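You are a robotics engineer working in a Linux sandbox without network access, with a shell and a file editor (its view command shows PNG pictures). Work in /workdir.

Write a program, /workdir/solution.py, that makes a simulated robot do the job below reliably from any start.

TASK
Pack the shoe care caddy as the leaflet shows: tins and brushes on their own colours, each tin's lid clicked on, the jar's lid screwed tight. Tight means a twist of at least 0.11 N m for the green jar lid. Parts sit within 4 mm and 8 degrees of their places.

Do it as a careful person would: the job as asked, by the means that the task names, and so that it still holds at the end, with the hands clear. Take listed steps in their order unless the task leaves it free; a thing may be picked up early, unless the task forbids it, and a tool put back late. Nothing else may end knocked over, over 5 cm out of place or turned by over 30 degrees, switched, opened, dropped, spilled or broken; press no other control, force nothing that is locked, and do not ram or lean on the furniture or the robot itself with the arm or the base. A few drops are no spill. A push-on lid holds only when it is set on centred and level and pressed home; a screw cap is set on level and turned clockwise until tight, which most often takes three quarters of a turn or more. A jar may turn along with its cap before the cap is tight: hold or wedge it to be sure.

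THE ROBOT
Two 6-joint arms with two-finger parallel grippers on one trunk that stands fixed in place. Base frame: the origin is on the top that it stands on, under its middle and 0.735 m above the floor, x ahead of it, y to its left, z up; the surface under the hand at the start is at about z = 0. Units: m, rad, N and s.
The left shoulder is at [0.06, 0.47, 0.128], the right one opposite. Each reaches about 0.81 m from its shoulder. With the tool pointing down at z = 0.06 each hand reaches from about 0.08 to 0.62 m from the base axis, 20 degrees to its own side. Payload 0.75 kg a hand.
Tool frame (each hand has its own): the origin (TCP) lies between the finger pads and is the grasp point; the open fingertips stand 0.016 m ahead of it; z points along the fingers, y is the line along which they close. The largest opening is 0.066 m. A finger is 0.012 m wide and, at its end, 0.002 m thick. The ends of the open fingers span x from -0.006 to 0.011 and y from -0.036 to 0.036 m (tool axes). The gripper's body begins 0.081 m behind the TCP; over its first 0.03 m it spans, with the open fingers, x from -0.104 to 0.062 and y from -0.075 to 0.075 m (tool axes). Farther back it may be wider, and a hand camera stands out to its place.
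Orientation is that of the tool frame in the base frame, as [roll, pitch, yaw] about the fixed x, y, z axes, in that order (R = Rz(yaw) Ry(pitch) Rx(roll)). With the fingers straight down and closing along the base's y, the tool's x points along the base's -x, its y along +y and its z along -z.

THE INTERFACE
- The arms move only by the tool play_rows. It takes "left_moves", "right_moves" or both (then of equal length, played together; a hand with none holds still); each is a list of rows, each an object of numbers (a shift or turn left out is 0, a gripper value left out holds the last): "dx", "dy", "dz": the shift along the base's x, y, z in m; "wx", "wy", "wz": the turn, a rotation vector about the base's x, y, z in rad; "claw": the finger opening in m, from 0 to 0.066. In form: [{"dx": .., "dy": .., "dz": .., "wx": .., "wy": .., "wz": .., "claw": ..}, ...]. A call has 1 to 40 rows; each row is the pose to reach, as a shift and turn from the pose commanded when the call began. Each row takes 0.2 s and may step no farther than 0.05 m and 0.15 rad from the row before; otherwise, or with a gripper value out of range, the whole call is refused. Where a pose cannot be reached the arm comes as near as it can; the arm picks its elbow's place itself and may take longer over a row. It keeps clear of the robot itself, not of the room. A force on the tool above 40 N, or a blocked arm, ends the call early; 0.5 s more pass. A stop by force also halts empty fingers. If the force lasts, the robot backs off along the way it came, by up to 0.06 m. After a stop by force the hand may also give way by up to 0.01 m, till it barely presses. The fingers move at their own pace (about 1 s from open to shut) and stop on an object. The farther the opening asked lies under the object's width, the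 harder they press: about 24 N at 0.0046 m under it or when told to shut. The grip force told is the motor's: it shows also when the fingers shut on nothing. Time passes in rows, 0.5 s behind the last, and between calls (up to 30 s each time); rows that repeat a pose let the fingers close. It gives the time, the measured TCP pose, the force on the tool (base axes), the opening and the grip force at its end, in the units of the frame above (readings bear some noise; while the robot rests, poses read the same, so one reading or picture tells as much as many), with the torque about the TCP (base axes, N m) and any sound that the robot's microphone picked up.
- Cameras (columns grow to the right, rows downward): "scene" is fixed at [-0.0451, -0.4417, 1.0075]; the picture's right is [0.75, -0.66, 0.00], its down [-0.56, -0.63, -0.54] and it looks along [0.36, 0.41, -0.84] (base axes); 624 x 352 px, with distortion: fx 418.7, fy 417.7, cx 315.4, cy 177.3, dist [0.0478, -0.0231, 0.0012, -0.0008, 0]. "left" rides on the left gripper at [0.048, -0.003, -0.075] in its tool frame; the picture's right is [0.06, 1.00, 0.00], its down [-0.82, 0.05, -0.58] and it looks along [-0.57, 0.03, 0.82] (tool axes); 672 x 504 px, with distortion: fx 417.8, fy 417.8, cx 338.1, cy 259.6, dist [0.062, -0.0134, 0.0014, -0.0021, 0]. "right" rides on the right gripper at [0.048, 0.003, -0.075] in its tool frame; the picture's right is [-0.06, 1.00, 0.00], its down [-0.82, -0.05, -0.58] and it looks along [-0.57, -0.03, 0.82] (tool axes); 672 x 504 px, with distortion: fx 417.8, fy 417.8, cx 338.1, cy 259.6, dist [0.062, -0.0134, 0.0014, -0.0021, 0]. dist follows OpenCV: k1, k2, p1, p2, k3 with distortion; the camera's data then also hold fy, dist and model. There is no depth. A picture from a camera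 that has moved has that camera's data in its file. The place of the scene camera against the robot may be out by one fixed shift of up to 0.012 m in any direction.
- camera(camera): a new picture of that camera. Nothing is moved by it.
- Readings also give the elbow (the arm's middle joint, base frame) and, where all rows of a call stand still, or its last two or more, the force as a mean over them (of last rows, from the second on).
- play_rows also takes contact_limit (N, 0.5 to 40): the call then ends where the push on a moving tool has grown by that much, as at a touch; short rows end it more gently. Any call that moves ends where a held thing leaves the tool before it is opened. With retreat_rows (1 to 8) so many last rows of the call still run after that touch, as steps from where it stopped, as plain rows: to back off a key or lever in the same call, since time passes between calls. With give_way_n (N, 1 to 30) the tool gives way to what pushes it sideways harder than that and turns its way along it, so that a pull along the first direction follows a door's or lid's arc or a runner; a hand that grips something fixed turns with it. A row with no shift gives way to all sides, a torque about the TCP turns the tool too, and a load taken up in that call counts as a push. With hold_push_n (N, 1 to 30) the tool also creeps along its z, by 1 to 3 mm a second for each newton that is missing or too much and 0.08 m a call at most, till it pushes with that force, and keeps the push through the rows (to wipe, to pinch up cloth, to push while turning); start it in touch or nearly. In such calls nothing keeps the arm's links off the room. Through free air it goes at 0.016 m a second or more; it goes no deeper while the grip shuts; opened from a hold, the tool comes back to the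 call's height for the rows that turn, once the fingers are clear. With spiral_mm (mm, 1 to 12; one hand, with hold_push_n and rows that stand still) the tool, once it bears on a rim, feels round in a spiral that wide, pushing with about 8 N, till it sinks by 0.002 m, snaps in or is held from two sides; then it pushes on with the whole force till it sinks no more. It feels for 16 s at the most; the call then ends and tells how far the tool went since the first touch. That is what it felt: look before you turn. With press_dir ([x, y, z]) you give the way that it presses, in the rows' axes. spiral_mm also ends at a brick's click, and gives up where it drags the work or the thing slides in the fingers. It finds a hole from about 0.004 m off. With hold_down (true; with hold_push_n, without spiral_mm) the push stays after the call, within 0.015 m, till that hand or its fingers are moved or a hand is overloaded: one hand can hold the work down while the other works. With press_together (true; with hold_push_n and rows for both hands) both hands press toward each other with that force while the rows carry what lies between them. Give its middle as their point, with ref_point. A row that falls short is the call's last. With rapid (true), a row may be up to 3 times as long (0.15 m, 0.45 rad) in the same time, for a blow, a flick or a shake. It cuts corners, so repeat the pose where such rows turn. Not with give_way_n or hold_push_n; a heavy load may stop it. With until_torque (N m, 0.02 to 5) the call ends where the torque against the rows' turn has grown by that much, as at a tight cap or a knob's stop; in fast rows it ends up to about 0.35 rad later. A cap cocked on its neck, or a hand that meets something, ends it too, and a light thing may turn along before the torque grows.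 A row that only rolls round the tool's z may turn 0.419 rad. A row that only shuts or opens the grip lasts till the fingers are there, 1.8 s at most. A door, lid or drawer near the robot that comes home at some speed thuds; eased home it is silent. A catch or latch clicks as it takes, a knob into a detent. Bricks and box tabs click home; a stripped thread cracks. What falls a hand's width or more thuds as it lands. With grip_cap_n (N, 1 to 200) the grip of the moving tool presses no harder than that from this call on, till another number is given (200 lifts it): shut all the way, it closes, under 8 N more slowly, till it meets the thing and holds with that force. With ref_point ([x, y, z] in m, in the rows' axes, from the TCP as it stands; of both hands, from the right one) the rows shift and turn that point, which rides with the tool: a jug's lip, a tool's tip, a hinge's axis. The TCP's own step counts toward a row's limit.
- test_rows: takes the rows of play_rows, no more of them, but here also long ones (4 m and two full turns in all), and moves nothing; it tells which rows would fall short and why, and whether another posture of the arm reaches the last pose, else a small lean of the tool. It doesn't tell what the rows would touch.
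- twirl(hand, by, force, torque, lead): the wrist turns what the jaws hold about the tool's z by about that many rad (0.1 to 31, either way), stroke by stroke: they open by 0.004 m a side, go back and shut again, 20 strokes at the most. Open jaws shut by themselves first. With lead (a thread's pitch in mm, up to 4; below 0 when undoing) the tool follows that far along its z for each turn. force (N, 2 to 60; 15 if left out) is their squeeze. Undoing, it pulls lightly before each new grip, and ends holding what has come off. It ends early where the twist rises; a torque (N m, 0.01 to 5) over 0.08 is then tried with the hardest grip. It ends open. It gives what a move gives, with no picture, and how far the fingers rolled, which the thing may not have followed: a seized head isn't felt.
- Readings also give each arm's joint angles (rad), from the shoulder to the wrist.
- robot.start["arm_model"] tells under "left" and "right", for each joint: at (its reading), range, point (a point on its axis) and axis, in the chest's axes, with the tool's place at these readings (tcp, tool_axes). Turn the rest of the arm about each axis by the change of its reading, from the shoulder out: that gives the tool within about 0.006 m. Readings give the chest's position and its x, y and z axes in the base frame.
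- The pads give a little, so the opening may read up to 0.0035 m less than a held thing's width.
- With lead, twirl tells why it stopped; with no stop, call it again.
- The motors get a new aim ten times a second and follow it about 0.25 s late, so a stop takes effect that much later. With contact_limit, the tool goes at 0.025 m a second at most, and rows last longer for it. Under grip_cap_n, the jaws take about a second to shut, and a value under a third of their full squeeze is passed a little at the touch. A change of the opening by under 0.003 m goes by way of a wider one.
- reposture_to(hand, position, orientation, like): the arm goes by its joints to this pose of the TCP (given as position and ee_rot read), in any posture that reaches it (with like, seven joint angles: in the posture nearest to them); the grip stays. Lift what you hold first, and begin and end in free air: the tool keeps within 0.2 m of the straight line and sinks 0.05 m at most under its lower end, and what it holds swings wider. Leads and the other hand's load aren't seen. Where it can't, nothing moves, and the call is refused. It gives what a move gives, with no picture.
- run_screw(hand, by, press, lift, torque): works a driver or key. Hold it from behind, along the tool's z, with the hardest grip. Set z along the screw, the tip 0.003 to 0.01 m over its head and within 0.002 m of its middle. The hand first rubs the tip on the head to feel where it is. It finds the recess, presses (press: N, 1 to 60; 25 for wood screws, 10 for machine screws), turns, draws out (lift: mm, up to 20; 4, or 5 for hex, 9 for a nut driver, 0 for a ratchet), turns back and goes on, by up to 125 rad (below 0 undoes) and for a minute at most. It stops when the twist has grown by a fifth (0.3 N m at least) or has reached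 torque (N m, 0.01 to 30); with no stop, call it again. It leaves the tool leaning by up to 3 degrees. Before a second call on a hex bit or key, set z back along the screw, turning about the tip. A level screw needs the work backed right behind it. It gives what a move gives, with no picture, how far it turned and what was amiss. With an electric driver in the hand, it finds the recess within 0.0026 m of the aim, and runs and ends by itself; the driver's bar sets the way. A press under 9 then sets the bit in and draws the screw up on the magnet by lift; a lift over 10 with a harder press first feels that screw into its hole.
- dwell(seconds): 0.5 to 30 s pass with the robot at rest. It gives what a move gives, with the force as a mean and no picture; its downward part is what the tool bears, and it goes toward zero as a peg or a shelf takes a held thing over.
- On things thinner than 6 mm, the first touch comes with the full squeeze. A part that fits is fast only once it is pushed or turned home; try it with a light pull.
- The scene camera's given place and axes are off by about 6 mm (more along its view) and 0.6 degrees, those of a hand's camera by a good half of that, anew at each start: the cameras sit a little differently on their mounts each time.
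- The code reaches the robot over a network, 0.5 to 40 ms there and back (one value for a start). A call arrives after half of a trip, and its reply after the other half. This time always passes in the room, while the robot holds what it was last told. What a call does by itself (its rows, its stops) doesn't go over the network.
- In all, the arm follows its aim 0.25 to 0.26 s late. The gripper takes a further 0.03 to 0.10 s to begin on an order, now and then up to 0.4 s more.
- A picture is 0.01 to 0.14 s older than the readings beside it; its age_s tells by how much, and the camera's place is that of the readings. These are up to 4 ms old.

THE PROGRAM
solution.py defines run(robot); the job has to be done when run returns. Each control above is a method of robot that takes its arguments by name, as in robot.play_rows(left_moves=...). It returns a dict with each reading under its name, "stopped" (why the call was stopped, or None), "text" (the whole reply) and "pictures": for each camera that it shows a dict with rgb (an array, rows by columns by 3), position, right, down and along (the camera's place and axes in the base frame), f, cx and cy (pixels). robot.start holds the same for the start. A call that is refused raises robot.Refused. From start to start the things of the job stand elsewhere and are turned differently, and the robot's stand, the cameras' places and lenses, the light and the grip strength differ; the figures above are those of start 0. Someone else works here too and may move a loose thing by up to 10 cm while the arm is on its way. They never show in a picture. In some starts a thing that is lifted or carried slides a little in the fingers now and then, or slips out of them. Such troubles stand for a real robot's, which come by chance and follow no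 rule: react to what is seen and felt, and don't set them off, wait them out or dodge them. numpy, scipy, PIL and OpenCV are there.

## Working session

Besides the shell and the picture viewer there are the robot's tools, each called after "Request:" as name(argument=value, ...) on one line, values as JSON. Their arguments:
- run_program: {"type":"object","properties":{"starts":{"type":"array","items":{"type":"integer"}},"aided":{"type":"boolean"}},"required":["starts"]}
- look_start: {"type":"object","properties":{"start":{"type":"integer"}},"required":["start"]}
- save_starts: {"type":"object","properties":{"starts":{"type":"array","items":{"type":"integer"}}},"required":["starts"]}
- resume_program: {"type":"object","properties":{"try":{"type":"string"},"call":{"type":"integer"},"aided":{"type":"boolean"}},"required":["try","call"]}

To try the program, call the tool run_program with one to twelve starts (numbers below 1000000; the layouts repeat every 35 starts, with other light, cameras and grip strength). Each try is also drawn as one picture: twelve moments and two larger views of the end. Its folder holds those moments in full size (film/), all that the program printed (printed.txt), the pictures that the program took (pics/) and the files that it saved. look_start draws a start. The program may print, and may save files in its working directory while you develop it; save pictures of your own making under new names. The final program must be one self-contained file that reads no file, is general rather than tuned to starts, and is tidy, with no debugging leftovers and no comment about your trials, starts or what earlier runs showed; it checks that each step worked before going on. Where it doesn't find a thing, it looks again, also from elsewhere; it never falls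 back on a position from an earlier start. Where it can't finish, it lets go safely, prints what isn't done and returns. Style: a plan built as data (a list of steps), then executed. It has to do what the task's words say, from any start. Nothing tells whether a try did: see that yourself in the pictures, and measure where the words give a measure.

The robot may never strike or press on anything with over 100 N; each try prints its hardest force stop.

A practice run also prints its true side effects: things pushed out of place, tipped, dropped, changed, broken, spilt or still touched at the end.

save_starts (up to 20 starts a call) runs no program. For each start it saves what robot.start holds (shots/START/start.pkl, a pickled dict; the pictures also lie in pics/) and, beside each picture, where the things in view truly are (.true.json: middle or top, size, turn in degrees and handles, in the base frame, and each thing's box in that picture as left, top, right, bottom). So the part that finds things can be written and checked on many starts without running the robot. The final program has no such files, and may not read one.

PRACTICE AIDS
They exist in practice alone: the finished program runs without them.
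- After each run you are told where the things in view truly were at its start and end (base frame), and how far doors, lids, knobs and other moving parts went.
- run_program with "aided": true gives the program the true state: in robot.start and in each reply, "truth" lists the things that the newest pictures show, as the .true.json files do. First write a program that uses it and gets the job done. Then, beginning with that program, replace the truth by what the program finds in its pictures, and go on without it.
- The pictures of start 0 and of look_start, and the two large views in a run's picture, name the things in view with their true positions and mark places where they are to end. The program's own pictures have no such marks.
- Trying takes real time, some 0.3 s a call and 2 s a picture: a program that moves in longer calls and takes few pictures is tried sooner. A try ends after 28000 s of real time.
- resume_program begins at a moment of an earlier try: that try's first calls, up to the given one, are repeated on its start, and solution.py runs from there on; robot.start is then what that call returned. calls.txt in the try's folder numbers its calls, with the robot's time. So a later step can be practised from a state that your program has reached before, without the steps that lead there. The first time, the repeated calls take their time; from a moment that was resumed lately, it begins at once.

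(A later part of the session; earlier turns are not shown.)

```bash
cd /workdir && cat src/h_pack.py
```

```text
# ---------------------------------------------------------------- handling things

STANDOFF, LIFT, HOVER, ENTRY = 0.045, 0.045, 0.006, 0.005
TAKING, LEAVING = 0.008, 0.004
RELAY_COST = 0.9
THREAD = 4.5 * MM


def gape(width, room):
    """How far the fingers open round a width."""
    return np.minimum(width + 2 * room, WIDE)


def squared(kind, frame):
    """A round thing's pose, turned about its own axis till its y is level."""
    if kind.turns < ROUND or frame[2, 2] > 0.999:
        return frame
    return frame @ pose(axes=about(Z, np.arctan2(frame[2, 1], frame[2, 0])))


def misfit(thing, frame, goal):
    """The shift of a thing's foot and the turn that would bring it to its goal, or to the nearest twin of that."""
    twists = twist_between(frame, goal @ thing.kind.twins)
    twist = twists[size(twists[:, 3:]).argmin()]
    if thing.kind.turns == ROUND:
        twist[3:] -= (twist[3:] @ goal[:3, 2]) * goal[:3, 2]
    return twist


class Handler(Cell):
    """Plans how a thing gets to its place, takes it and sets it down."""

    def costs(self, arm, thing, frames, lift, grips, widths):
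        """What it costs to take or leave a thing at each pose by each grip, and the tool's best pose for that."""
        tools = frames[:, None, None] @ thing.kind.twins[:, None] @ grips
        lean = np.arccos(np.clip(-tools[..., 2, 2], -1, 1))
        cost = np.where((lean < 1.65) & (np.abs(tools[..., 2, 1]) < 0.45), lean ** 2, np.inf)
        for width in np.unique(widths):
            pick = np.isfinite(cost) & (widths == width)
            if not pick.any():
                continue
            q = arm.solve(np.stack([tools[pick], shifted(tools[pick], lift * Z), tools[pick] @ pose(-STANDOFF * Z)], 1))
            extra = np.where(np.ptp(q, axis=1).max(1) < 0.9, strain(arm, q).max(1), np.inf)
            able = np.isfinite(extra)
            if able.any():
                gaps = self.gaps(arm, q[able].reshape(-1, 6), hand_balls(width), thing, parked=True)
                gaps = gaps.reshape(able.sum(), 3, -1).min(1)
                extra[able] += np.where(gaps.min(1) > 0, 0.5 * (np.maximum(1 - gaps / 0.016, 0) ** 2).sum(1), np.inf)
            cost[pick] += extra
        return cost.min(1), np.take_along_axis(tools, cost.argmin(1)[:, None, :, None, None], 1)[:, 0]

    def spots(self, thing, near, count=9):
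        """Poses in which a thing may be put down for a while: on clear, level ground between the arms or near by."""
        shape, kind = thing.shape, thing.kind
        places = np.mgrid[-0.27:0.2:0.015, -0.48:0.48:0.02, 0:1].reshape(3, -1).T
        places[:, 2] = floor_at(places)
        bodies = self.furniture()[1:] + self.standing(thing)
        room = np.min([other.height(carry(inverse(frame), places + height * Z))
                       for other, frame in bodies if other is not CADDY for height in (0.005, 0.025)]
                      + [part.height(places * [1, 1, 0] + 0.028 * Z) for part in CADDY.solids[1:]], 0)
        brink = np.abs(np.maximum(MAT.corners.min(0) - places, places - MAT.corners.max(0))[:, :2].max(1))
        frames = []
        for rest in kind.rests[kind.rests[:, 2, 2] > -0.5][kind is HORN:]:
            body = (shape.corners - shape.middle) @ rest.T
            span, foot = (size(part[:, :2]).max() for part in (body, body[body[:, 2] < body[:, 2].min() + 3 * MM]))
            cost = np.where((room > span + 0.01) & (brink > foot + 0.006), -4 * np.minimum(room - span, 0.06), np.inf)
            cost += np.minimum(np.abs(places[:, 1]), 0.1 + size(places - near) / 2) + np.abs(places[:, 0] + 0.17) / 3
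            yaws = 1 if kind.turns == ROUND and rest[2, 2] > 0.5 else 12 // (kind.turns if rest[2, 2] > 0.5 else 1)
            axes = about(Z, np.arange(yaws) * 30 * DEG) @ rest
            for _ in range(count if yaws < 12 else count // 2):
                if np.isfinite(cost.min()):
                    place = places[cost.argmin()]
                    frames += list(pose(place - body[:, 2].min() * Z - axes @ shape.middle, axes))
                    cost[size(places - place) < 0.06] = np.inf
        return np.array(frames).reshape(-1, 4, 4)

    def first_leg(self, thing, aside=False):
        """The start of the cheapest way home, direct or with stops: arm, width, the tool's pose, and the stop if any."""
        kind = thing.kind

        def both(frames, lift, room=TAKING):
            parts = [self.costs(arm, thing, frames, lift, kind.grips, gape(kind.widths, room)) for arm in self.arms]
            return np.hstack([cost + kind.costs for cost, _ in parts]), np.hstack([tools for _, tools in parts])

        (take,), (tools,) = both(thing.frame[None], LIFT)
        (leave,), _ = both(thing.entry[None], thing.depth + 0.012, LEAVING)
        direct = leave + (np.inf if aside else 0)
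        total, stop = take + direct, [None] * len(take)
        spots = self.spots(thing, at(thing.frame)) if total.min() > RELAY_COST + 0.4 else []
        spots = spots[size(at(spots) - at(thing.frame)) > 0.1] if aside else spots
        if len(spots):
            stay = both(spots, LIFT)[0]
            onward = leave
            for _ in range(3):
                via = stay + (stay + onward).min(1, keepdims=True) + RELAY_COST
                onward = np.minimum(leave, via.min(0))
            onward = np.minimum(direct, via.min(0))
            total = take + onward
            stop = [None if direct[grip] <= onward[grip] else spots[via[:, grip].argmin()] for grip in range(len(take))]
        grip = total.argmin()
        if not np.isfinite(total[grip]):
            return None
        return self.arms[grip // len(kind.grips)], kind.widths[grip % len(kind.grips)], tools[grip], stop[grip], total[grip]

    def refit(self, arm, thing):
        """Looks at a standing thing from close by and corrects its pose; gives it up if it is not there."""
        view, others = self.look(arm, thing), self.screens(thing)
        doubt = spread([3 * MM, 3 * MM, 1.5 * MM], [0.04, 0.04, 0.06])
        seen = Sighting([view], thing.shape, thing.frame, doubt, others, (12, 8, 5, 3, 2))
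        if seen.share < 0.65:
            pivot = carry(thing.frame, thing.shape.middle[None])[0]
            frame = climb(lambda frames: colour_match(view, thing.shape, frames, 400)[0], thing.frame, 4 * doubt, pivot)[1]
            again = Sighting([view], thing.shape, frame, doubt, others, (12, 8, 5, 3, 2))
            seen = again if again.merit > seen.merit + 0.05 else seen
        flat = laid_flat(thing.kind, seen.frame)
        change = twist_between(seen.frame, flat)
        if size(change[:3]) < 4 * MM and size(change[3:]) < 0.08:
            level = Sighting([view], thing.shape, flat, LEVEL, others, (8, 5, 3, 2))
            seen = level if level.share > seen.share - 0.04 else seen
        note('refit', thing, view, seen, thing.frame)
        if seen.share < 0.35 or seen.odds < -0.5:
            thing.lose()
            raise Trouble(thing.name + ' is not where it was')
        thing.frame = seen.frame

    def refit_held(self, arm):
        """Looks at the held thing and corrects how it sits in the fingers; returns its pose."""
        thing = arm.held
        if not arm.gripping:
            raise Trouble(thing.name + ' is not in the fingers')
        view, tool = self.look(arm), arm.tool()
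        axes, pivot = np.kron(np.eye(2), axes_of(tool)), carry(tool, PAD[None])[0]
        doubt = axes @ spread([2 * MM, 0.5 * MM, 2 * MM], [0.02, 0.08, 0.02]) @ axes.T
        seen = Sighting([view], thing.shape, tool @ arm.grip, doubt, self.screens(), (16, 10, 7, 5, 3, 2), pivot)
        if seen.share < 0.6:
            wide = axes @ spread([6 * MM, 0.5 * MM, 6 * MM], [0.02, 0.25, 0.02]) @ axes.T
            frame = climb(lambda frames: colour_match(view, thing.shape, frames, 600)[0], tool @ arm.grip, wide, pivot)[1]
            again = Sighting([view], thing.shape, frame, doubt, self.screens(), (16, 10, 7, 5, 3, 2), pivot)
            seen = again if again.merit > seen.merit + 0.05 else seen
        note('held', thing, view, seen, tool @ arm.grip)
        arm.grip = inverse(tool) @ seen.frame
        return seen.frame

    def approach(self, arm, thing, tool, opening):
        """Brings the tool to a pose at a thing, as corrected by a last look; returns the corrected pose."""
        hold = inverse(thing.frame) @ tool
        self.park(self.other(arm))
        self.travel(arm, arm.solve(tool @ pose(-STANDOFF * Z)), opening)
        self.refit(arm, thing)
        change = misfit(thing, tool @ inverse(hold), thing.frame)
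        tool = nudge(tool @ inverse(hold), change) @ hold
        if size(change[:3]) > 0.012 or size(change[3:]) > 0.2:
            raise Trouble(thing.name + ' has shifted')
        self.glide(arm, tool @ pose(-0.016 * Z))
        landing = Landing(arm, -0.016 * tool[:3, 2])
        for _ in range(4):
            landing.go(tool)
            if size(at(tool) - at(arm.tool())) < 2 * MM:
                break
            landing.ended_at(arm.tool())
        note('at grip', twist_between(tool, arm.tool()) * 1e3)
        return tool

    def take(self, arm, thing, width, tool):
        hold = inverse(thing.frame) @ tool
        tool = self.approach(arm, thing, tool, gape(width, TAKING))
        arm.claw(0, grip_cap_n=200)
        slip = twist_between(tool, arm.tool())
        closing = tool[:3, 1]
        centred = nudge(tool, np.r_[(slip[:3] @ closing) * closing, slip[3:] - (slip[3:] @ closing) * closing])
        arm.held, arm.width, arm.grip = thing, width, inverse(arm.tool()) @ centred @ inverse(hold)
        thing.lose()
        note('closed', arm.opening * 1e3, width * 1e3, arm.reply[arm.side + '_grip_force'])
        if not arm.gripping:
            raise Trouble(thing.name + ' is not in the fingers')
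        self.glide(arm, shifted(arm.tool(), LIFT * Z))

    def lower(self, arm, landing, goal, height):
        """Brings the held thing down to this height over its goal; returns what is then seen to be amiss."""
        frame = arm.tool() @ arm.grip
        tool = nudge(frame, misfit(arm.held, frame, shifted(goal, height * Z))) @ inverse(arm.grip)
        landing.go(tool)
        miss = misfit(arm.held, self.refit_held(arm), goal)
        note('  lower', height * 1e3, 'miss', miss * 1e3, 'tool', twist_between(arm.tool(), tool)[:3] * 1e3)
        return miss, tool

    def set_down(self, arm, goal, depth):
        """Sets the held thing on its goal, which lies so deep under a rim."""
        thing = arm.held
        (cost,), (tools,) = self.costs(arm, thing, goal[None], depth + 0.012, inverse(arm.grip)[None],
                                       gape(np.array([arm.width]), LEAVING))
        if not np.isfinite(cost[0]):
            raise Trouble('the grip does not suit the place')
        self.travel(arm, arm.solve(shifted(tools[0], (depth + 0.025) * Z)))
        landing, miss, arm.sounds = Landing(arm, 0.016 * Z), np.ones(6), ''
        for _ in range(12):
            for _ in range(3):
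                if size(miss[:2]) < 2.5 * MM and size(miss[3:]) < 0.05:
                    break
                miss, tool = self.lower(arm, landing, goal, depth + HOVER)
                landing.ended_at(arm.tool())
            miss, tool = self.lower(arm, landing, goal, max(depth - ENTRY, -1.5 * MM))
            landing.ended_at(shifted(arm.tool(), (tool[2, 3] - arm.tool()[2, 3]) * Z))
            if 'snap' in arm.sounds:
                return
            if -miss[2] < depth - 1.5 * MM or not depth:
                for _ in range(2):
                    if -miss[2] > 1.2 * MM:
                        self.glide(arm, shifted(arm.tool(), (miss[2] - 2 * MM) * Z), 3 * MM, touching=True)
                        miss = misfit(thing, self.refit_held(arm), goal)
                        note('  down', miss * 1e3)
                if -miss[2] < max(3 * MM, depth - 0.012) or 'snap' in arm.sounds:
                    return
        raise Trouble(thing.name + ' does not go in')

    def let_go(self, arm):
        thing = arm.held
        thing.frame, arm.held = arm.tool() @ arm.grip, None
        arm.claw(gape(arm.width, LEAVING))
        self.withdraw(arm, thing)

    def withdraw(self, arm, thing):
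        self.glide(arm, arm.tool() @ pose(-STANDOFF * Z))
        self.refit(arm, thing)

    def at_home(self, thing):
        miss = misfit(thing, thing.frame, thing.home)
        sunk = THREAD if thing.kind is JAR_LID else 0
        return size(miss[:2]) < 4 * MM and -3.5 * MM < miss[2] < 3.5 * MM + sunk and size(miss[3:]) < 6 * DEG
```

```bash
cd /workdir && cat src/i_job.py; cat dev0.py; cat build.sh
```

```text
# ---------------------------------------------------------------- the job

POKE = pose(np.array([2.8, 0, 28.7]) * MM, tool_axes())
TIGHT = 0.11
WRIST_FRICTION = 0.05
ATTEMPTS = 5
REVIEW = [(0, -60, 0.27, 25, 30), (30, -60, 0.27, 80, 35)]


class Packer(Handler):
    """The steps of the job."""

    def named(self, name):
        return next(thing for thing in self.things if thing.name == name)

    def find(self, thing):
        self.locate([thing])
        if thing.frame is None:
            raise Trouble(thing.name + ' is not to be found')
        thing.frame = squared(thing.kind, thing.frame)

    def move(self, thing, leg):
        arm, width, tool, stop, cost = leg
        note('LEG', thing.name, arm.side, cost, 'from', at(thing.frame) * 1e3, 'z', tool[:3, 2] * 100, 'to', 'home' if stop is None else at(stop) * 1e3)
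        self.take(arm, thing, width, tool)
        self.set_down(arm, *((thing.entry, thing.depth) if stop is None else (stop, 0)))
        thing.fast = 'snap' in arm.sounds
        self.let_go(arm)

    def set_aside(self, thing):
        leg = self.first_leg(thing, aside=True)
        if leg is None:
            raise Trouble(thing.name + ' cannot be set aside')
        self.move(thing, leg)

    def make_room(self, thing):
        """Sets aside the nearest thing that bars the way to this one."""
        others = [other for other in self.things[1:] if other is not thing and other.frame is not None and not other.fast]
        for other in sorted(others, key=lambda other: size(at(other.frame) - at(thing.frame)) + 0.1 * other.packed)[:5]:
            frame, other.frame = other.frame, None
            freed = self.first_leg(thing) is not None
            other.frame = frame
            if freed and self.first_leg(other, aside=True) is not None:
                return self.set_aside(other)
        raise Trouble(thing.name + ' is out of reach')

    def stranded(self, order):
        """The things that could no longer be taken when their turn comes, with those before them in place."""
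        frames, found = [thing.frame for thing in order], []
        for thing in order:
            if thing.frame is not None and not thing.packed and self.first_leg(thing) is None:
                found.append(thing)
            thing.frame = thing.home
        for thing, frame in zip(order, frames):
            thing.frame = frame
        return [thing for thing in found if self.first_leg(thing, aside=True) is not None]

    def place(self, thing):
        """Gets a thing to its place, by as many legs as it takes."""
        for _ in range(5):
            self.find(thing)
            thing.packed = self.at_home(thing)
            if thing.packed:
                return
            leg = self.first_leg(thing)
            if leg is None:
                self.make_room(thing)
            else:
                self.move(thing, leg)
        raise Trouble(thing.name + ' does not stay in its place')

    def reach(self, lid, grip, opening, wound=False):
        """Brings the arm that suits it best to a pose at a lid, if asked with the wrist wound back."""
        options = [self.costs(arm, lid, lid.frame[None], 0.02, grip[None], np.array([opening])) for arm in self.arms]
        arm, (cost, tools) = min(zip(self.arms, options), key=lambda option: option[1][0].min())
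        if not np.isfinite(cost).all():
            raise Trouble(lid.name + ' is out of reach')
        tool = tools[0, 0]
        if wound:
            tool = tool @ pose(axes=about(Z, arm.limits[5, 0] + 0.3 - arm.solve(tool)[5]))
        self.approach(arm, lid, tool, opening)
        return arm

    def click(self, lid):
        """Presses a lid home with the shut fingertips."""
        arm = self.reach(lid, POKE, 0.0)
        arm.sounds = ''
        for force in (8, 14, 20):
            if 'snap' not in arm.sounds:
                arm.press(force)
                note('press', force, arm.sounds)
        lid.fast = 'snap' in arm.sounds
        self.withdraw(arm, lid)
        lid.packed = self.at_home(lid)
        if not (lid.fast and lid.packed):
            raise Trouble(lid.name + ' has not clicked on')

    def screw(self, lid):
        """Turns a lid clockwise, stroke by stroke, until it is down on the jar and takes the torque."""
        grip, opening = lid.kind.grips[lid.kind.grips[:, 2, 2].argmin()], gape(lid.kind.widths[0], LEAVING)
        for _ in range(4):
            lid.frame = pose(at(lid.frame))
            arm = self.reach(lid, grip, opening, wound=True)
            arm.claw(0, grip_cap_n=12)
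            torque = arm.twist(0.6 * MM, 0.16)
            note('twisted', arm.reply['stopped'], arm.q[5], '%.3f' % torque, arm.opening * 1e3, at(arm.tool()) * 1e3)
            arm.claw(opening, grip_cap_n=200)
            lid.frame = shifted(lid.frame, -min(2 * MM, lid.frame[2, 3] - lid.home[2, 3] + THREAD) * Z)
            self.withdraw(arm, lid)
            lid.packed = self.at_home(lid)
            if not lid.packed:
                break
            lid.fast = torque > TIGHT + WRIST_FRICTION and lid.home[2, 3] - lid.frame[2, 3] > THREAD - 2 * MM
            if lid.fast:
                return
        raise Trouble(lid.name + ' is not tight')

    def recover(self):
        """Frees the hands after a mishap: puts down what is held, else opens and backs off."""
        for arm in self.arms:
            thing = arm.held
            if thing is not None and arm.gripping:
                self.glide(arm, shifted(arm.tool(), (thing.depth + 0.015) * Z))
                self.refit_held(arm)
                spots = self.spots(thing, at(arm.tool()))
                cost = self.costs(arm, thing, spots, LIFT, inverse(arm.grip)[None], gape(np.array([arm.width]), LEAVING))[0]
                self.set_down(arm, spots[cost.argmin()], 0)
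                self.let_go(arm)
            elif thing is not None:
                arm.held, thing.last_seen = None, at(arm.tool())
                arm.claw(gape(max(arm.width, arm.opening), LEAVING))
            if self.gaps(arm, arm.q, hand_balls(arm.opening)).min() < 0.012:
                self.glide(arm, arm.tool() @ pose(-0.03 * Z))

    def review(self):
        """Looks over the caddy; what is not seen in its place is no longer counted as packed."""
        views = self.tour(REVIEW)
        covered = [thing.under for thing in self.things if thing.packed]
        for thing in self.things:
            near = facing(views, thing.shape, thing.frame) if thing.packed and thing not in covered else []
            if near:
                seen = Sighting(near, thing.shape, thing.frame, spread(2 * MM, 0.04), self.screens(thing))
                note('review', thing, near[0], seen, thing.frame)
                thing.frame = seen.frame
                if seen.share < 0.3 or not self.at_home(thing):
                    thing.lose()

    def done(self, action, name):
        thing = self.named(name)
        return thing.packed and (action == 'place' or thing.fast)

    def ready(self, action, name):
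        thing = self.named(name)
        return thing.packed if action != 'place' else thing.under is None or thing.under.packed

    def attempt(self, action, *arguments):
        """Does something; if that goes wrong, frees the hands again. Returns whether it worked."""
        try:
            action(*arguments)
            return True
        except Trouble as trouble:
            note('TROUBLE', trouble)
        for _ in range(4):
            try:
                self.recover()
                return False
            except Trouble as trouble:
                note('RECOVER FAILED', trouble)
        raise Trouble('a hand cannot be freed')

    def execute(self, plan):
        order = [self.named(name) for action, name in plan if action == 'place']
        self.attempt(self.locate, self.things, self.survey())
        note('found')
        for thing in self.stranded(order):
            self.attempt(self.set_aside, thing)
        failures, reviewed = dict.fromkeys(plan, 0), False
        while True:
            steps = [step for step in plan if not self.done(*step) and self.ready(*step) and failures[step] < ATTEMPTS]
            if steps:
                action, name = steps[0]
                note('STEP', action, name)
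                failures[action, name] += 0.5 if self.attempt(getattr(self, action), self.named(name)) else 1
                reviewed = False
            elif reviewed:
                break
            else:
                reviewed = True
                self.attempt(self.review)


# The leaflet's steps, in its order.
PLAN = [('place', 'first dauber'), ('place', 'second dauber'), ('place', 'horn'),
        ('place', 'eraser'), ('place', 'stick'),
        ('place', 'black brush'), ('place', 'beige brush'),
        ('place', 'red tin'), ('place', 'blue tin'), ('place', 'yellow tin'),
        ('place', 'red lid'), ('click', 'red lid'),
        ('place', 'blue lid'), ('click', 'blue lid'),
        ('place', 'yellow lid'), ('click', 'yellow lid'),
        ('place', 'jar'), ('place', 'jar lid'), ('screw', 'jar lid')]


def run(robot):
    packer = Packer(robot)
    note('packer', packer)
    try:
        packer.execute(PLAN)
    except Trouble as trouble:
        print('Stopped:', trouble)
    for arm in packer.arms:
        try:
            packer.park(arm)
        except Trouble as trouble:
            print('The', arm.side, 'arm is not parked:', trouble)
    for step in PLAN:
        if not packer.done(*step):
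            print('Not done:', *step)
# ---- dev only
import sys,pickle,time,traceback; sys.path.insert(0,'/workdir')
np.set_printoptions(linewidth=200,suppress=True,precision=1)
LOG=open('notes.txt','w',buffering=1); DEV={'n':0,'calls':0,'t':0,'truth':{}}
def say(*a): print('%4d %5.0f'%(DEV['calls'],DEV['t']),*[('%.2f'%x if isinstance(x,(float,np.floating)) else x) for x in a],file=LOG)
TN={'first dauber':'dauber brush','second dauber':'dauber brush','horn':'pocket horn','eraser':'suede eraser','stick':'proofing stick','black brush':'black travel brush','beige brush':'beige travel brush','jar':'shoe cream jar','jar lid':'green jar lid','block':'drying block'}
for c in('red','blue','yellow'): TN[c+' tin']=c+' wax tin'; TN[c+' lid']=c+' wax lid'
def offset():
    L,R=DEV['cell'].arms; off=(L.shoulder-L.model.base+R.shoulder-R.model.base)/2
    return np.array([min((.358,.308),key=lambda x:abs(x-off[0])),min((.042,-.008),key=lambda x:abs(x-off[1])),0])
def vs_truth(thing,frame):
    mid=carry(frame,thing.shape.middle[None])[0]; c=[t for t in DEV.get('last_truth') or [] if t['name']==TN[thing.name]]
    if not c: return ''
    t=min(c,key=lambda t:size(np.array(t['centre'])-offset()-mid))
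    return 'err %s tilt %.0f/%d'%((mid-np.array(t['centre'])+offset())*1e3,np.arccos(frame[2,2].clip(-1,1))/DEG,t['tilt'])
def note(tag,*a):
    if a and isinstance(a[0],Thing) and len(a)==4:
        thing,view,seen,before=a; DEV['n']+=1; im=view.rgb[...,::-1].copy()
        oth=DEV['cell'].screens(thing)
        for u in view.contour(thing.shape,seen.frame,oth)[1]: cv2.circle(im,tuple(np.rint(u*8).astype(int).tolist()),6,(0,255,0),-1,cv2.LINE_AA,3)
        for u in view.contour(CADDY,np.eye(4),[(thing.shape,seen.frame)]+oth[2:])[1]: cv2.circle(im,tuple(np.rint(u*8).astype(int).tolist()),6,(255,255,0),-1,cv2.LINE_AA,3)
        cv2.imwrite('p%03d.jpg'%DEV['n'],im[::-1,::-1])
        pickle.dump(dict(png=cv2.imencode('.jpg',view.rgb,[1,97,cv2.IMWRITE_JPEG_SAMPLING_FACTOR,cv2.IMWRITE_JPEG_SAMPLING_FACTOR_444])[1].tobytes(),n=DEV['n'],tag=tag,name=thing.name,eye=view.eye,focus=view.focus,centre=view.centre,free=np.packbits(view.free),frame=seen.frame,before=before,tool=view.arm.tool(),gain=view.arm.gain,opening=view.arm.opening,cad=view.share,truth=DEV.get('last_truth'),off=offset(),others=[(t.name,t.frame) for t in DEV['cell'].things if t.frame is not None and t is not thing]),open('views.pkl','ab'))
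        say('   ',tag,'p%d'%DEV['n'],thing.name,'cad',view.share,'sh',seen.share,'od',seen.odds,'move',twist_between(before,seen.frame)*1e3,vs_truth(thing,seen.frame))
    elif tag=='packer': DEV['cell']=a[0]
    elif tag=='found':
        say('found; cpu',time.process_time())
        for t in DEV['cell'].things: say('  ',t.name,None if t.frame is None else at(t.frame)*1e3,'' if t.frame is None else vs_truth(t,t.frame))
    else: say(tag,*a)
class Watched:
    def __init__(s,robot): s.r=robot; s.start=robot.start; s.Refused=robot.Refused; s.log=open('log.pkl','ab')
    def __getattr__(s,name):
        def call(**kw):
            r=getattr(s.r,name)(**kw); DEV['calls']+=1; DEV['t']=r.get('t',DEV['t'])
            if r.get('truth') is not None and r.get('pictures'): DEV['last_truth']=r['truth']
            pickle.dump((name,kw,{k:v for k,v in r.items() if k not in('pictures','truth')}),s.log)
            if r.get('stopped'): say('  STOPPED',r['stopped'][:110])
            if r.get('heard'): say('  SOUND',r['heard'])
            return r
        return call
_run=run
def run(robot):
    try: _run(Watched(robot))
    except Exception: say(traceback.format_exc()); raise
    finally: say('END cpu',time.process_time())
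#!/bin/bash
# usage: build.sh [extra files]  -> lib.py (sources only) and solution.py (sources + extras)
cd /workdir
: > lib.py
for f in src/*.py; do cat $f >> lib.py; printf '\n\n' >> lib.py; done
if [ $# -gt 0 ]; then cat lib.py "$@" > solution.py; fi
```

```bash
cd /workdir && cat src/g_cell.py src/f_find.py
```

```text
# ---------------------------------------------------------------- the work cell

# Sights for the right hand, mirrored for the left: x and y of the aim (mm), distance (m), heading and tilt (degrees).
SURVEY = [(0, 0, 0.38, 20, 30), (0, 0, 0.33, 90, 30), (0, -80, 0.3, -20, 25), (0, -50, 0.3, 50, 50),
          (-120, -100, 0.3, 130, 25), (0, -200, 0.36, -70, 25), (130, -50, 0.3, 60, 25), (-110, -400, 0.37, 0, 10),
          (170, -400, 0.36, 0, 25), (-90, -420, 0.36, -115, 30), (-200, -120, 0.34, 40, 5), (120, -370, 0.33, -60, 20)]
SWEEP = [(x, y, 0.28, heading, 20) for x, heading in ((-280, 120), (-120, -90), (60, -40), (240, 0))
         for y in (-70, -260, -450) if x < 200 or y < -100]


class Cell:
    """The two arms, what is known of the room around them, and moving and looking in it."""

    def __init__(self, robot):
        self.robot = robot
        self.arms = [Arm(robot, side) for side in ('left', 'right')]
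        self.things, self.views = parts_list(), []

    def other(self, arm):
        return self.arms[arm is self.arms[0]]

    def furniture(self):
        feet = [arm.model.base * [1, 1, 0] for arm in self.arms]
        return [(shape, np.eye(4)) for shape in (TABLE, WALLS, LEAFLET, CADDY)] \
            + [(POLE, pose(np.mean(feet, 0) - 0.06 * X))] + [(PEDESTAL, pose(foot)) for foot in feet]

    def standing(self, without=None):
        return [(thing.shape, thing.frame) for thing in self.things if thing.frame is not None and thing is not without]

    def screens(self, without=None):
        """What may hide a thing."""
        return [(LEAFLET, np.eye(4)), (CADDY, pose(-0.5 * MM * Z))] + self.standing(without)

    def missing(self):
        return [thing for thing in self.things if thing.frame is None and all(arm.held is not thing for arm in self.arms)]

    def fog(self):
        """The layer in which a loose thing may stand where it is not known to."""
        held = [arm.held for arm in self.arms]
        tops = [thing.shape.high[2] for thing in self.things[1:] if not thing.packed and thing not in held]
        return FOG, pose((max(tops, default=0) + MAT_TOP) * Z)

    # ------------------------------------------------------------ moving

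    def gaps(self, arm, q, hand, without=None, extra=(), parked=False):
        """Room left at each posture: to each body, to the other arm and to the robot's guard."""
        centres, radii = body_balls(arm, q, hand)
        other = self.other(arm)
        other_centres, other_radii = body_balls(other, other.rest if parked else other.q, hand_balls(WIDE))
        return np.c_[gaps_to(self.furniture() + self.standing(without) + list(extra), centres, radii),
                     gap_between(centres, radii, other_centres[0], other_radii), guard_gap(q, hand)]

    def escape(self, arm, q, hand, dice):
        """Short steps from a posture that gain room first and height next, picked from random ones."""
        way = [q]
        for _ in range(9):
            steps = way[-1] + 0.02 * unit(dice.normal(size=(150, 6))) / LEVERS
            merit = 4 * self.gaps(arm, steps, hand).min(1) + at(arm.tool(steps))[:, 2] - 0.02 * strain(arm, steps)
            way.append(steps[merit.argmax()])
        return way

    def route(self, arm, goal, hand):
        """A clear way by the joints to a posture: up, across above the fog, and down; None if there is none."""
        start, dice = arm.q, np.random.default_rng(0)
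        needed = np.minimum(self.gaps(arm, [start, goal], hand) - 2 * MM, 0.02)

        def clear(path):
            past = np.minimum(stride(path[:, None], np.array([start, goal])), 0.1)
            least = (needed + 0.15 * np.maximum(past - 0.02, 0)[..., None]).min(1)
            return (self.gaps(arm, path, hand) >= np.minimum(least, margin)).all()

        def ways_out(q):
            tool = arm.tool(q)
            ways = [[q], [q, q - [0, 0.2, 0, 0, 0, 0]], [q, q - [0, 0.3, 0.25, 0, 0, 0]]]
            ways += [[q, *arm.line(tool, shifted(tool, rise * Z), 0.05)] for rise in (0.03, 0.06, 0.1, 0.15)]
            if margin < 0.018:
                way = self.escape(arm, q, hand, dice)
                ways += [way[:3], way[:5], way[:7], way]
            ways += [way + [end] for way in ways[::2] for end in (np.r_[q[0], arm.rest[1:]], arm.rest)]
            return [way for way in ways if np.isfinite(strain(arm, np.array(way[1:]).reshape(-1, 6))).all()
                    and clear(through([q] + way, 0.01))]

        for margin in (0.018, 0.015, 0.01, 0.005):
            ups, downs = ways_out(start), ways_out(goal)
            pairs = sorted(((up, down[::-1]) for up in ups for down in downs),
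                           key=lambda pair: stride(np.vstack(pair)[1:], np.vstack(pair)[:-1]).sum())
            for up, down in pairs:
                across = through([up[-1], down[0]], 0.012)
                above = len(across) < 4 or gaps_to([self.fog()], *body_balls(arm, across, hand)).min() > 0.01
                if above and clear(across):
                    return through(up + down, 0.03)
        return None

    def hand(self, arm, opening=None):
        """Balls round the gripper and what it holds."""
        hand, thing = hand_balls(arm.opening if opening is None else opening), arm.held
        if thing is None:
            return hand
        points = carry(arm.grip, thing.shape.edges[::len(thing.shape.edges) // 80 + 1, :3])
        return np.vstack([hand, np.c_[points, np.full(len(points), MM)]])

    def travel(self, arm, goal, claw=None):
        path = self.route(arm, goal, self.hand(arm, max(claw or 0, arm.opening))) if np.isfinite(goal).all() else None
        if path is None:
            raise Trouble('no clear way')
        arm.drift = np.eye(4)
        stopped = arm.follow(path, claw=claw)
        if stopped:
            raise Trouble(stopped)

    def glide(self, arm, tool, step=6 * MM, **options):
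        """Moves the tool along a straight line."""
        path = arm.line(arm.tool(), tool, step)
        stopped = arm.follow(path, **options) if np.isfinite(path).all() else 'out of reach'
        if stopped:
            raise Trouble(stopped)

    def park(self, arm):
        if stride(arm.q, arm.rest) > 0.03:
            self.travel(arm, arm.rest)

    # ------------------------------------------------------------ looking

    def vantage(self, arm, target, distance, heading, tilt):
        """A free posture from which the hand camera sees the target about as wished; None if there is none."""
        grid = np.mgrid[-9:9, -2:3, -1:3].reshape(3, -1).T
        headings, tilts = (heading + 20 * grid[:, 0]) * DEG, (tilt + 10 * grid[:, 1]) * DEG
        ray = axes_of(arm.model.mount) @ unit([0, -0.12, 1])
        axes = tool_axes(headings, tilts - np.arctan2(-ray[0], ray[2]))
        offsets = at(arm.model.mount) + np.outer(distance + 0.04 * grid[:, 2], ray)
        q = arm.solve(pose(target - np.einsum('nij,nj->ni', axes, offsets), axes))
        cost = strain(arm, q) + grid ** 2 @ [0.25, 0.3, 0.3]
        order = np.argsort(cost)[:max(np.isfinite(cost).sum(), 1)]
        extra = [self.fog()] if self.missing() else []
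        free = order[self.gaps(arm, np.nan_to_num(q[order]), hand_balls(WIDE), extra=extra).min(1) > 0.02]
        return q[free[0]] if len(free) and np.isfinite(cost[free[0]]) else None

    def snap(self, arm):
        """Takes a picture, and learns from the caddy in it where the camera is."""
        picture = arm.ask('camera', camera=arm.side)['pictures'][arm.side]
        expected, doubt = arm.model.expect(arm.q)
        view = View(picture, expected)
        tool = expected @ inverse(arm.model.mount)
        view.block([carry(tool, (corners + Y * arm.opening / 2) * [1, side, 1]) for corners in FINGER for side in (1, -1)])
        if arm.gain is None:
            arm.gain = view.first_gain()
        view.read_colours(arm.gain)
        slopes = view.slopes(np.tile(view.rays(view.centre) * 0.3 + at(expected), (2, 1)), np.eye(2), at(expected))
        blur = np.sqrt(np.trace(slopes @ doubt @ slopes.T))
        others = self.standing() + ([(arm.held.shape, tool @ arm.grip)] if arm.held else [])
        for attempt in range(4 if blur > 4 else 1):
            frame = np.eye(4)
            if blur > 4:
                frame = climb(lambda frames: colour_match(view, CADDY, frames, 1500)[0], frame, doubt * (1 + attempt),
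                              at(expected), 12, 200)[1]
            frame, known, share = fit_edges([view], CADDY, frame, 2 * doubt, others, at(expected),
                                            (12, 8, 8, 5, 3, 2, 2)[2 * (blur < 2):])
            if share > 0.75:
                view.eye = inverse(frame) @ expected
                arm.model.learn(arm.q, view.eye, known)
                break
        view.arm, view.share = arm, share
        arm.drift = view.eye @ inverse(arm.model.expect(arm.q)[0])
        return view

    def look(self, arm, without=None):
        """A view with all known things but one entered; those that have plainly left their place are given up."""
        view = self.snap(arm)
        for body in self.furniture():
            view.expect(*body)
        known = [thing for thing in self.things if thing.frame is not None and thing is not without]
        for thing in sorted(known, key=lambda thing: size(at(thing.frame) - at(view.eye))):
            odds, cells = colour_odds(view, thing.shape, thing.frame)
            if not (thing.packed or arm.held or without) and cells > 1.5e5 * thing.shape.reach ** 2 and odds < -0.8 * cells:
                thing.lose()
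            else:
                view.expect(thing.shape, thing.frame)
        return view

    def inspect(self, sights):
        """Views from these sights (arm, target, distance, heading, tilt), as far as they can be had."""
        views = []
        for arm, *sight in sights:
            self.park(self.other(arm))
            q = self.vantage(arm, *sight)
            if q is not None and self.route(arm, q, hand_balls(WIDE)) is not None:
                self.travel(arm, q, WIDE)
                views.append(self.look(arm))
        return views

    def tour(self, sights):
        return self.inspect([(arm, np.array([x, y * side, 30]) * MM, distance, heading * side, tilt)
                             for arm, side in zip(self.arms, (-1, 1)) for x, y, distance, heading, tilt in sights])

    def around(self, place, distance, turns):
        """Views of a place from several sides, by the nearer arm."""
        arm = min(self.arms, key=lambda arm: size(place - arm.model.base))
        heading = np.arctan2(*(place - arm.model.base)[1::-1]) / DEG
        return self.inspect([(arm, place, distance, heading + turn, 25) for turn in turns])

    def survey(self):
        """Gets to know both arms and their cameras' colours, and takes first views of the whole table."""
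        views = self.tour(SURVEY)
        for arm in self.arms:
            own = [view for view in views if view.arm is arm]
            if len(arm.model.sights) < 4:
                raise Trouble('the caddy is not in sight')
            arm.gain = matched_gain(own)
            for view in own:
                view.read_colours(arm.gain)
                for body in self.furniture():
                    view.expect(*body)
        return views

    def recognise(self, views, least, count):
        """Enters the missing things that the views bear out; returns the best doubtful sighting of each kind."""
        found = [(sighting, kind) for kind in dict.fromkeys(thing.kind for thing in self.missing())
                 for sighting in sightings(views, kind, self.screens(), count)]
        doubtful = {}
        for sighting, kind in sorted(found, key=lambda entry: -entry[0].merit):
            thing = next((thing for thing in self.missing() if thing.kind is kind), None)
            odds = sum(colour_odds(view, kind.shape, sighting.frame)[0] for view in sighting.views)
            if thing is None or odds < 0.6 * sighting.odds * sighting.cells:
                continue
            if sighting.merit < least:
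                doubtful.setdefault(kind, sighting)
                continue
            thing.frame = sighting.frame
            for view in views:
                view.expect(thing.shape, thing.frame)
        return [sighting for kind, sighting in doubtful.items() if any(thing.kind is kind for thing in self.missing())]

    def locate(self, wanted, views=()):
        """Looks for missing things: where they last were, then all over the table, closer at each hint."""
        views = list(views)
        hints = [thing.last_seen for thing in wanted if thing.frame is None and thing.last_seen is not None]
        tours = [lambda: [view for hint in hints for view in self.around(hint * [1, 1, 0], 0.32, (-50, 50))],
                 lambda: self.tour(SWEEP), lambda: self.tour(SURVEY)]
        for tour in tours:
            if all(thing.frame is not None for thing in wanted):
                return
            views += tour()
            self.recognise(views, 1.05, 3)
            for sighting in self.recognise(views, 0.9, 4):
                if sighting.merit > 0.4:
                    views += self.around(at(sighting.frame), 0.24, (-60, 40))
            self.recognise(views, 0.75, 6)
# ---------------------------------------------------------------- finding things

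LEVEL = spread([3 * MM, 3 * MM, 0.2 * MM], [0.003, 0.003, 0.1])


def floor_at(points):
    """Height of the table, the mat or the caddy under points."""
    floor = np.zeros(points.shape[:-1])
    for part in CADDY.solids:
        low, high = part.corners.min(0), part.corners.max(0)
        floor = np.maximum(floor, high[2] * ((points > low) & (points < high))[..., :2].all(-1))
    return floor


def guesses(views, kind, count=2500):
    """Poses in which a thing would rest on the floor and put one of its paints on a pixel that asks for it."""
    dice, shape = np.random.default_rng(len(views)), kind.shape
    paints = np.unique(shape.paints)
    wants = np.array([[(cv2.blur(np.clip(LOG_CHANCES[paint, view.cells] - view.ground, -3, 3), (3, 3)) - 1).clip(0)
                       * view.usable * (view.depth < 0.6) for paint in paints] for view in views])
    if not wants.any():
        return np.zeros((0, 4, 4))
    sums = np.cumsum(wants / (wants.sum((0, 2, 3), keepdims=True) + 100), dtype=float)
    seen, paint, row, column = np.unravel_index(np.searchsorted(sums, dice.random(count) * sums[-1]), wants.shape)
    axes = about(Z, dice.random(count) * 2 * np.pi) @ dice.choice(kind.rests, count)
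    spots, rays = np.zeros((2, count, 3))
    for index, one in enumerate(paints):
        spots[paint == index] = dice.choice(shape.skin[shape.paints == one], (paint == index).sum())
    for index, view in enumerate(views):
        rays[seen == index] = view.rays(2.0 * np.c_[column, row][seen == index])
    spots, eyes = np.einsum('nij,nj->ni', axes, spots), np.array([at(view.eye) for view in views])[seen]
    heights, floor = spots[:, 2] - (axes[:, 2] @ shape.corners.T).min(1), MAT_TOP
    for _ in range(2):
        places = eyes + rays * ((floor + heights - eyes[:, 2]) / np.minimum(rays[:, 2], -0.05))[:, None] - spots
        floor = floor_at(places + axes @ shape.middle)
    return pose(places, axes)[(np.abs(places[:, :2]) < [0.39, 0.6]).all(1)]


def facing(views, shape, frame, most=6):
    """The views that show a thing best."""
    points = carry(frame, shape.skin[::len(shape.skin) // 20])
    worth = np.array([view.shows(points).mean() / size(at(view.eye) - at(frame)) for view in views])
    return [views[index] for index in np.argsort(-worth)[:most] if worth[index] > 0.5]


def laid_flat(kind, frame):
    """The nearest pose in which a thing rests level on the floor, and which of its rests that is."""
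    ups = kind.lows @ axes_of(frame).T
    nearest = ups[:, 2].argmax()
    up = ups[nearest]
    if kind.turns == ROUND:
        rests = kind.rests[:, 2, 2]
        level = rests[np.abs(rests - frame[2, 2]).argmin()]
        up = unit(Z - frame[2, 2] * frame[:3, 2]) * np.sqrt(1 - level ** 2) + level * frame[:3, 2]
    middle = carry(frame, kind.shape.middle[None])[0]
    flat = turned(frame, np.r_[0, 0, 0, np.cross(up, Z)], middle)
    return shifted(flat, (floor_at(middle) - carry(flat, kind.shape.corners)[:, 2].min()) * Z)


def tipped(shape, frame):
    """The pose that a thing takes when it tips off an edge under it; None if it would stay level."""
    tilts = np.multiply.outer(np.arange(0, 26) * DEG, [X, Y, -X, -Y]).reshape(-1, 3)
    frames = turned(frame, np.c_[0 * tilts, tilts], carry(frame, shape.middle[None])[0])
    points = carry(frames, shape.edges[:, :3])
    rises = (floor_at(points) - points[..., 2]).max(1)
    best = (rises - 3 * MM * size(tilts)).argmin()
    return shifted(frames[best], rises[best] * Z) if size(tilts[best]) > 2.5 * DEG else None


class Sighting:
    """A pose fitted to the edges in pictures, and how well edges and colours bear it out."""

    def __init__(self, views, shape, frame, doubt, others, reaches=(7, 5, 3, 2, 2), pivot=None):
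        self.views = views
        self.frame, self.known, self.share = fit_edges(views, shape, frame, doubt, others, pivot, reaches)
        odds, self.cells = sum(colour_odds(view, shape, self.frame) for view in views)
        self.odds = odds / (self.cells + 30)
        self.merit = self.share + 0.2 * min(self.odds, 5 * self.share)


def sight(views, kind, frame, others, spot=0.01, turn=0.4):
    """Fits a thing by its colours and then by its edges: level, tipped off an edge or, failing that, anyhow."""
    def fitted(frame, shift, tilt, turn):
        frame = climb(lambda frames: sum(colour_match(view, shape, frames, 150)[0] for view in views),
                      frame, spread(shift, [tilt, tilt, turn]), carry(frame, shape.middle[None])[0], 7, 120)[1]
        return Sighting(views, shape, frame, spread(np.minimum(shift, 3 * MM), [tilt, tilt, 0.1]), others)

    shape = kind.shape
    tries = [fitted(frame, [spot, spot, 1e-4], 1e-3, turn)]
    frame = tipped(shape, tries[0].frame)
    if frame is not None:
        tries.append(fitted(frame, [3 * MM, 3 * MM, MM], 0.03, 0.1))
    best = max(tries, key=lambda sighting: sighting.merit)
    if best.share < 0.75:
        tries.append(fitted(best.frame, [4 * MM] * 3, 0.12, 0.15))
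        tries[-1].merit -= 0.1
        tries.append(Sighting(views, shape, laid_flat(kind, tries[-1].frame), LEVEL, others))
    return max(tries, key=lambda sighting: sighting.merit)


def sightings(views, kind, others, count):
    """The likeliest few places and ways for a thing to lie."""
    def rate(frames):
        odds, cells = sum(colour_match(view, shape, frames, 60) for view in views)
        return odds / (cells + 5e4 * shape.reach ** 2)

    def apart(frames, frame):
        ends = np.outer([0, shape.high[2]], Z)
        return size(carry(frames, ends) - carry(frame, ends)).max(-1) > 0.02

    shape, dice, seeds = kind.shape, np.random.default_rng(1), []
    if not views:
        return []
    frames = guesses(views, kind)
    for other, place in others:
        frames = frames[other.height(carry(inverse(place) @ frames, shape.middle[None])[:, 0]) > 0]
    merits = rate(frames) if len(frames) else np.zeros(1)
    while len(seeds) < 5 * count and merits.max() != 0 and np.isfinite(merits).any():
        seeds.append(frames[merits.argmax()])
        merits[~apart(frames, seeds[-1])] = -np.inf
    if not seeds:
        return []
    seeds = np.array(seeds)
    for reach in (1, 0.6, 0.3):
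        twists = dice.normal(size=(len(seeds), 40, 6)) * [0.008, 0.008, 0, 0, 0, 0.4] * reach
        twists[:, 0] = 0
        frames = turned(seeds[:, None], twists, carry(seeds, shape.middle[None]))
        merits = rate(frames.reshape(-1, 4, 4)).reshape(len(seeds), -1)
        seeds, merits = frames[np.arange(len(seeds)), merits.argmax(1)], merits.max(1)
    found = []
    while len(found) < count and merits.max() > 0.1:
        frame = seeds[merits.argmax()]
        merits[~apart(seeds, frame)] = 0
        best = facing(views, shape, frame)
        if best:
            found.append(sight(best, kind, frame, others, 0.005, 0.2))
            found[-1].merit -= 0.1 * (frame[2, 2] < 0.9)
    return found


def matched_gain(views):
    """The factors that bring one camera's colours of table, mat and caddy to those of their paints."""
    samples = {'table': [], 'mat': [], 'wood': []}
    for view in views:
        view.depth[:] = np.inf
        shown = np.zeros(view.cells.shape, int)
        for shape in (TABLE, LEAFLET, CADDY):
            paints, front = view.expect(shape, np.eye(4))
            shown[front] = paints[front]
        for name, colours in samples.items():
            colours.append(view.colours[(shown == list(PAINTS).index(name)) & view.usable & (view.depth < 0.55)][::7])
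    return np.exp(np.mean([np.log(0.935 * np.array(PAINTS[name][0]) / np.median(np.vstack(colours), 0))
                           for name, colours in samples.items()], 0))
```

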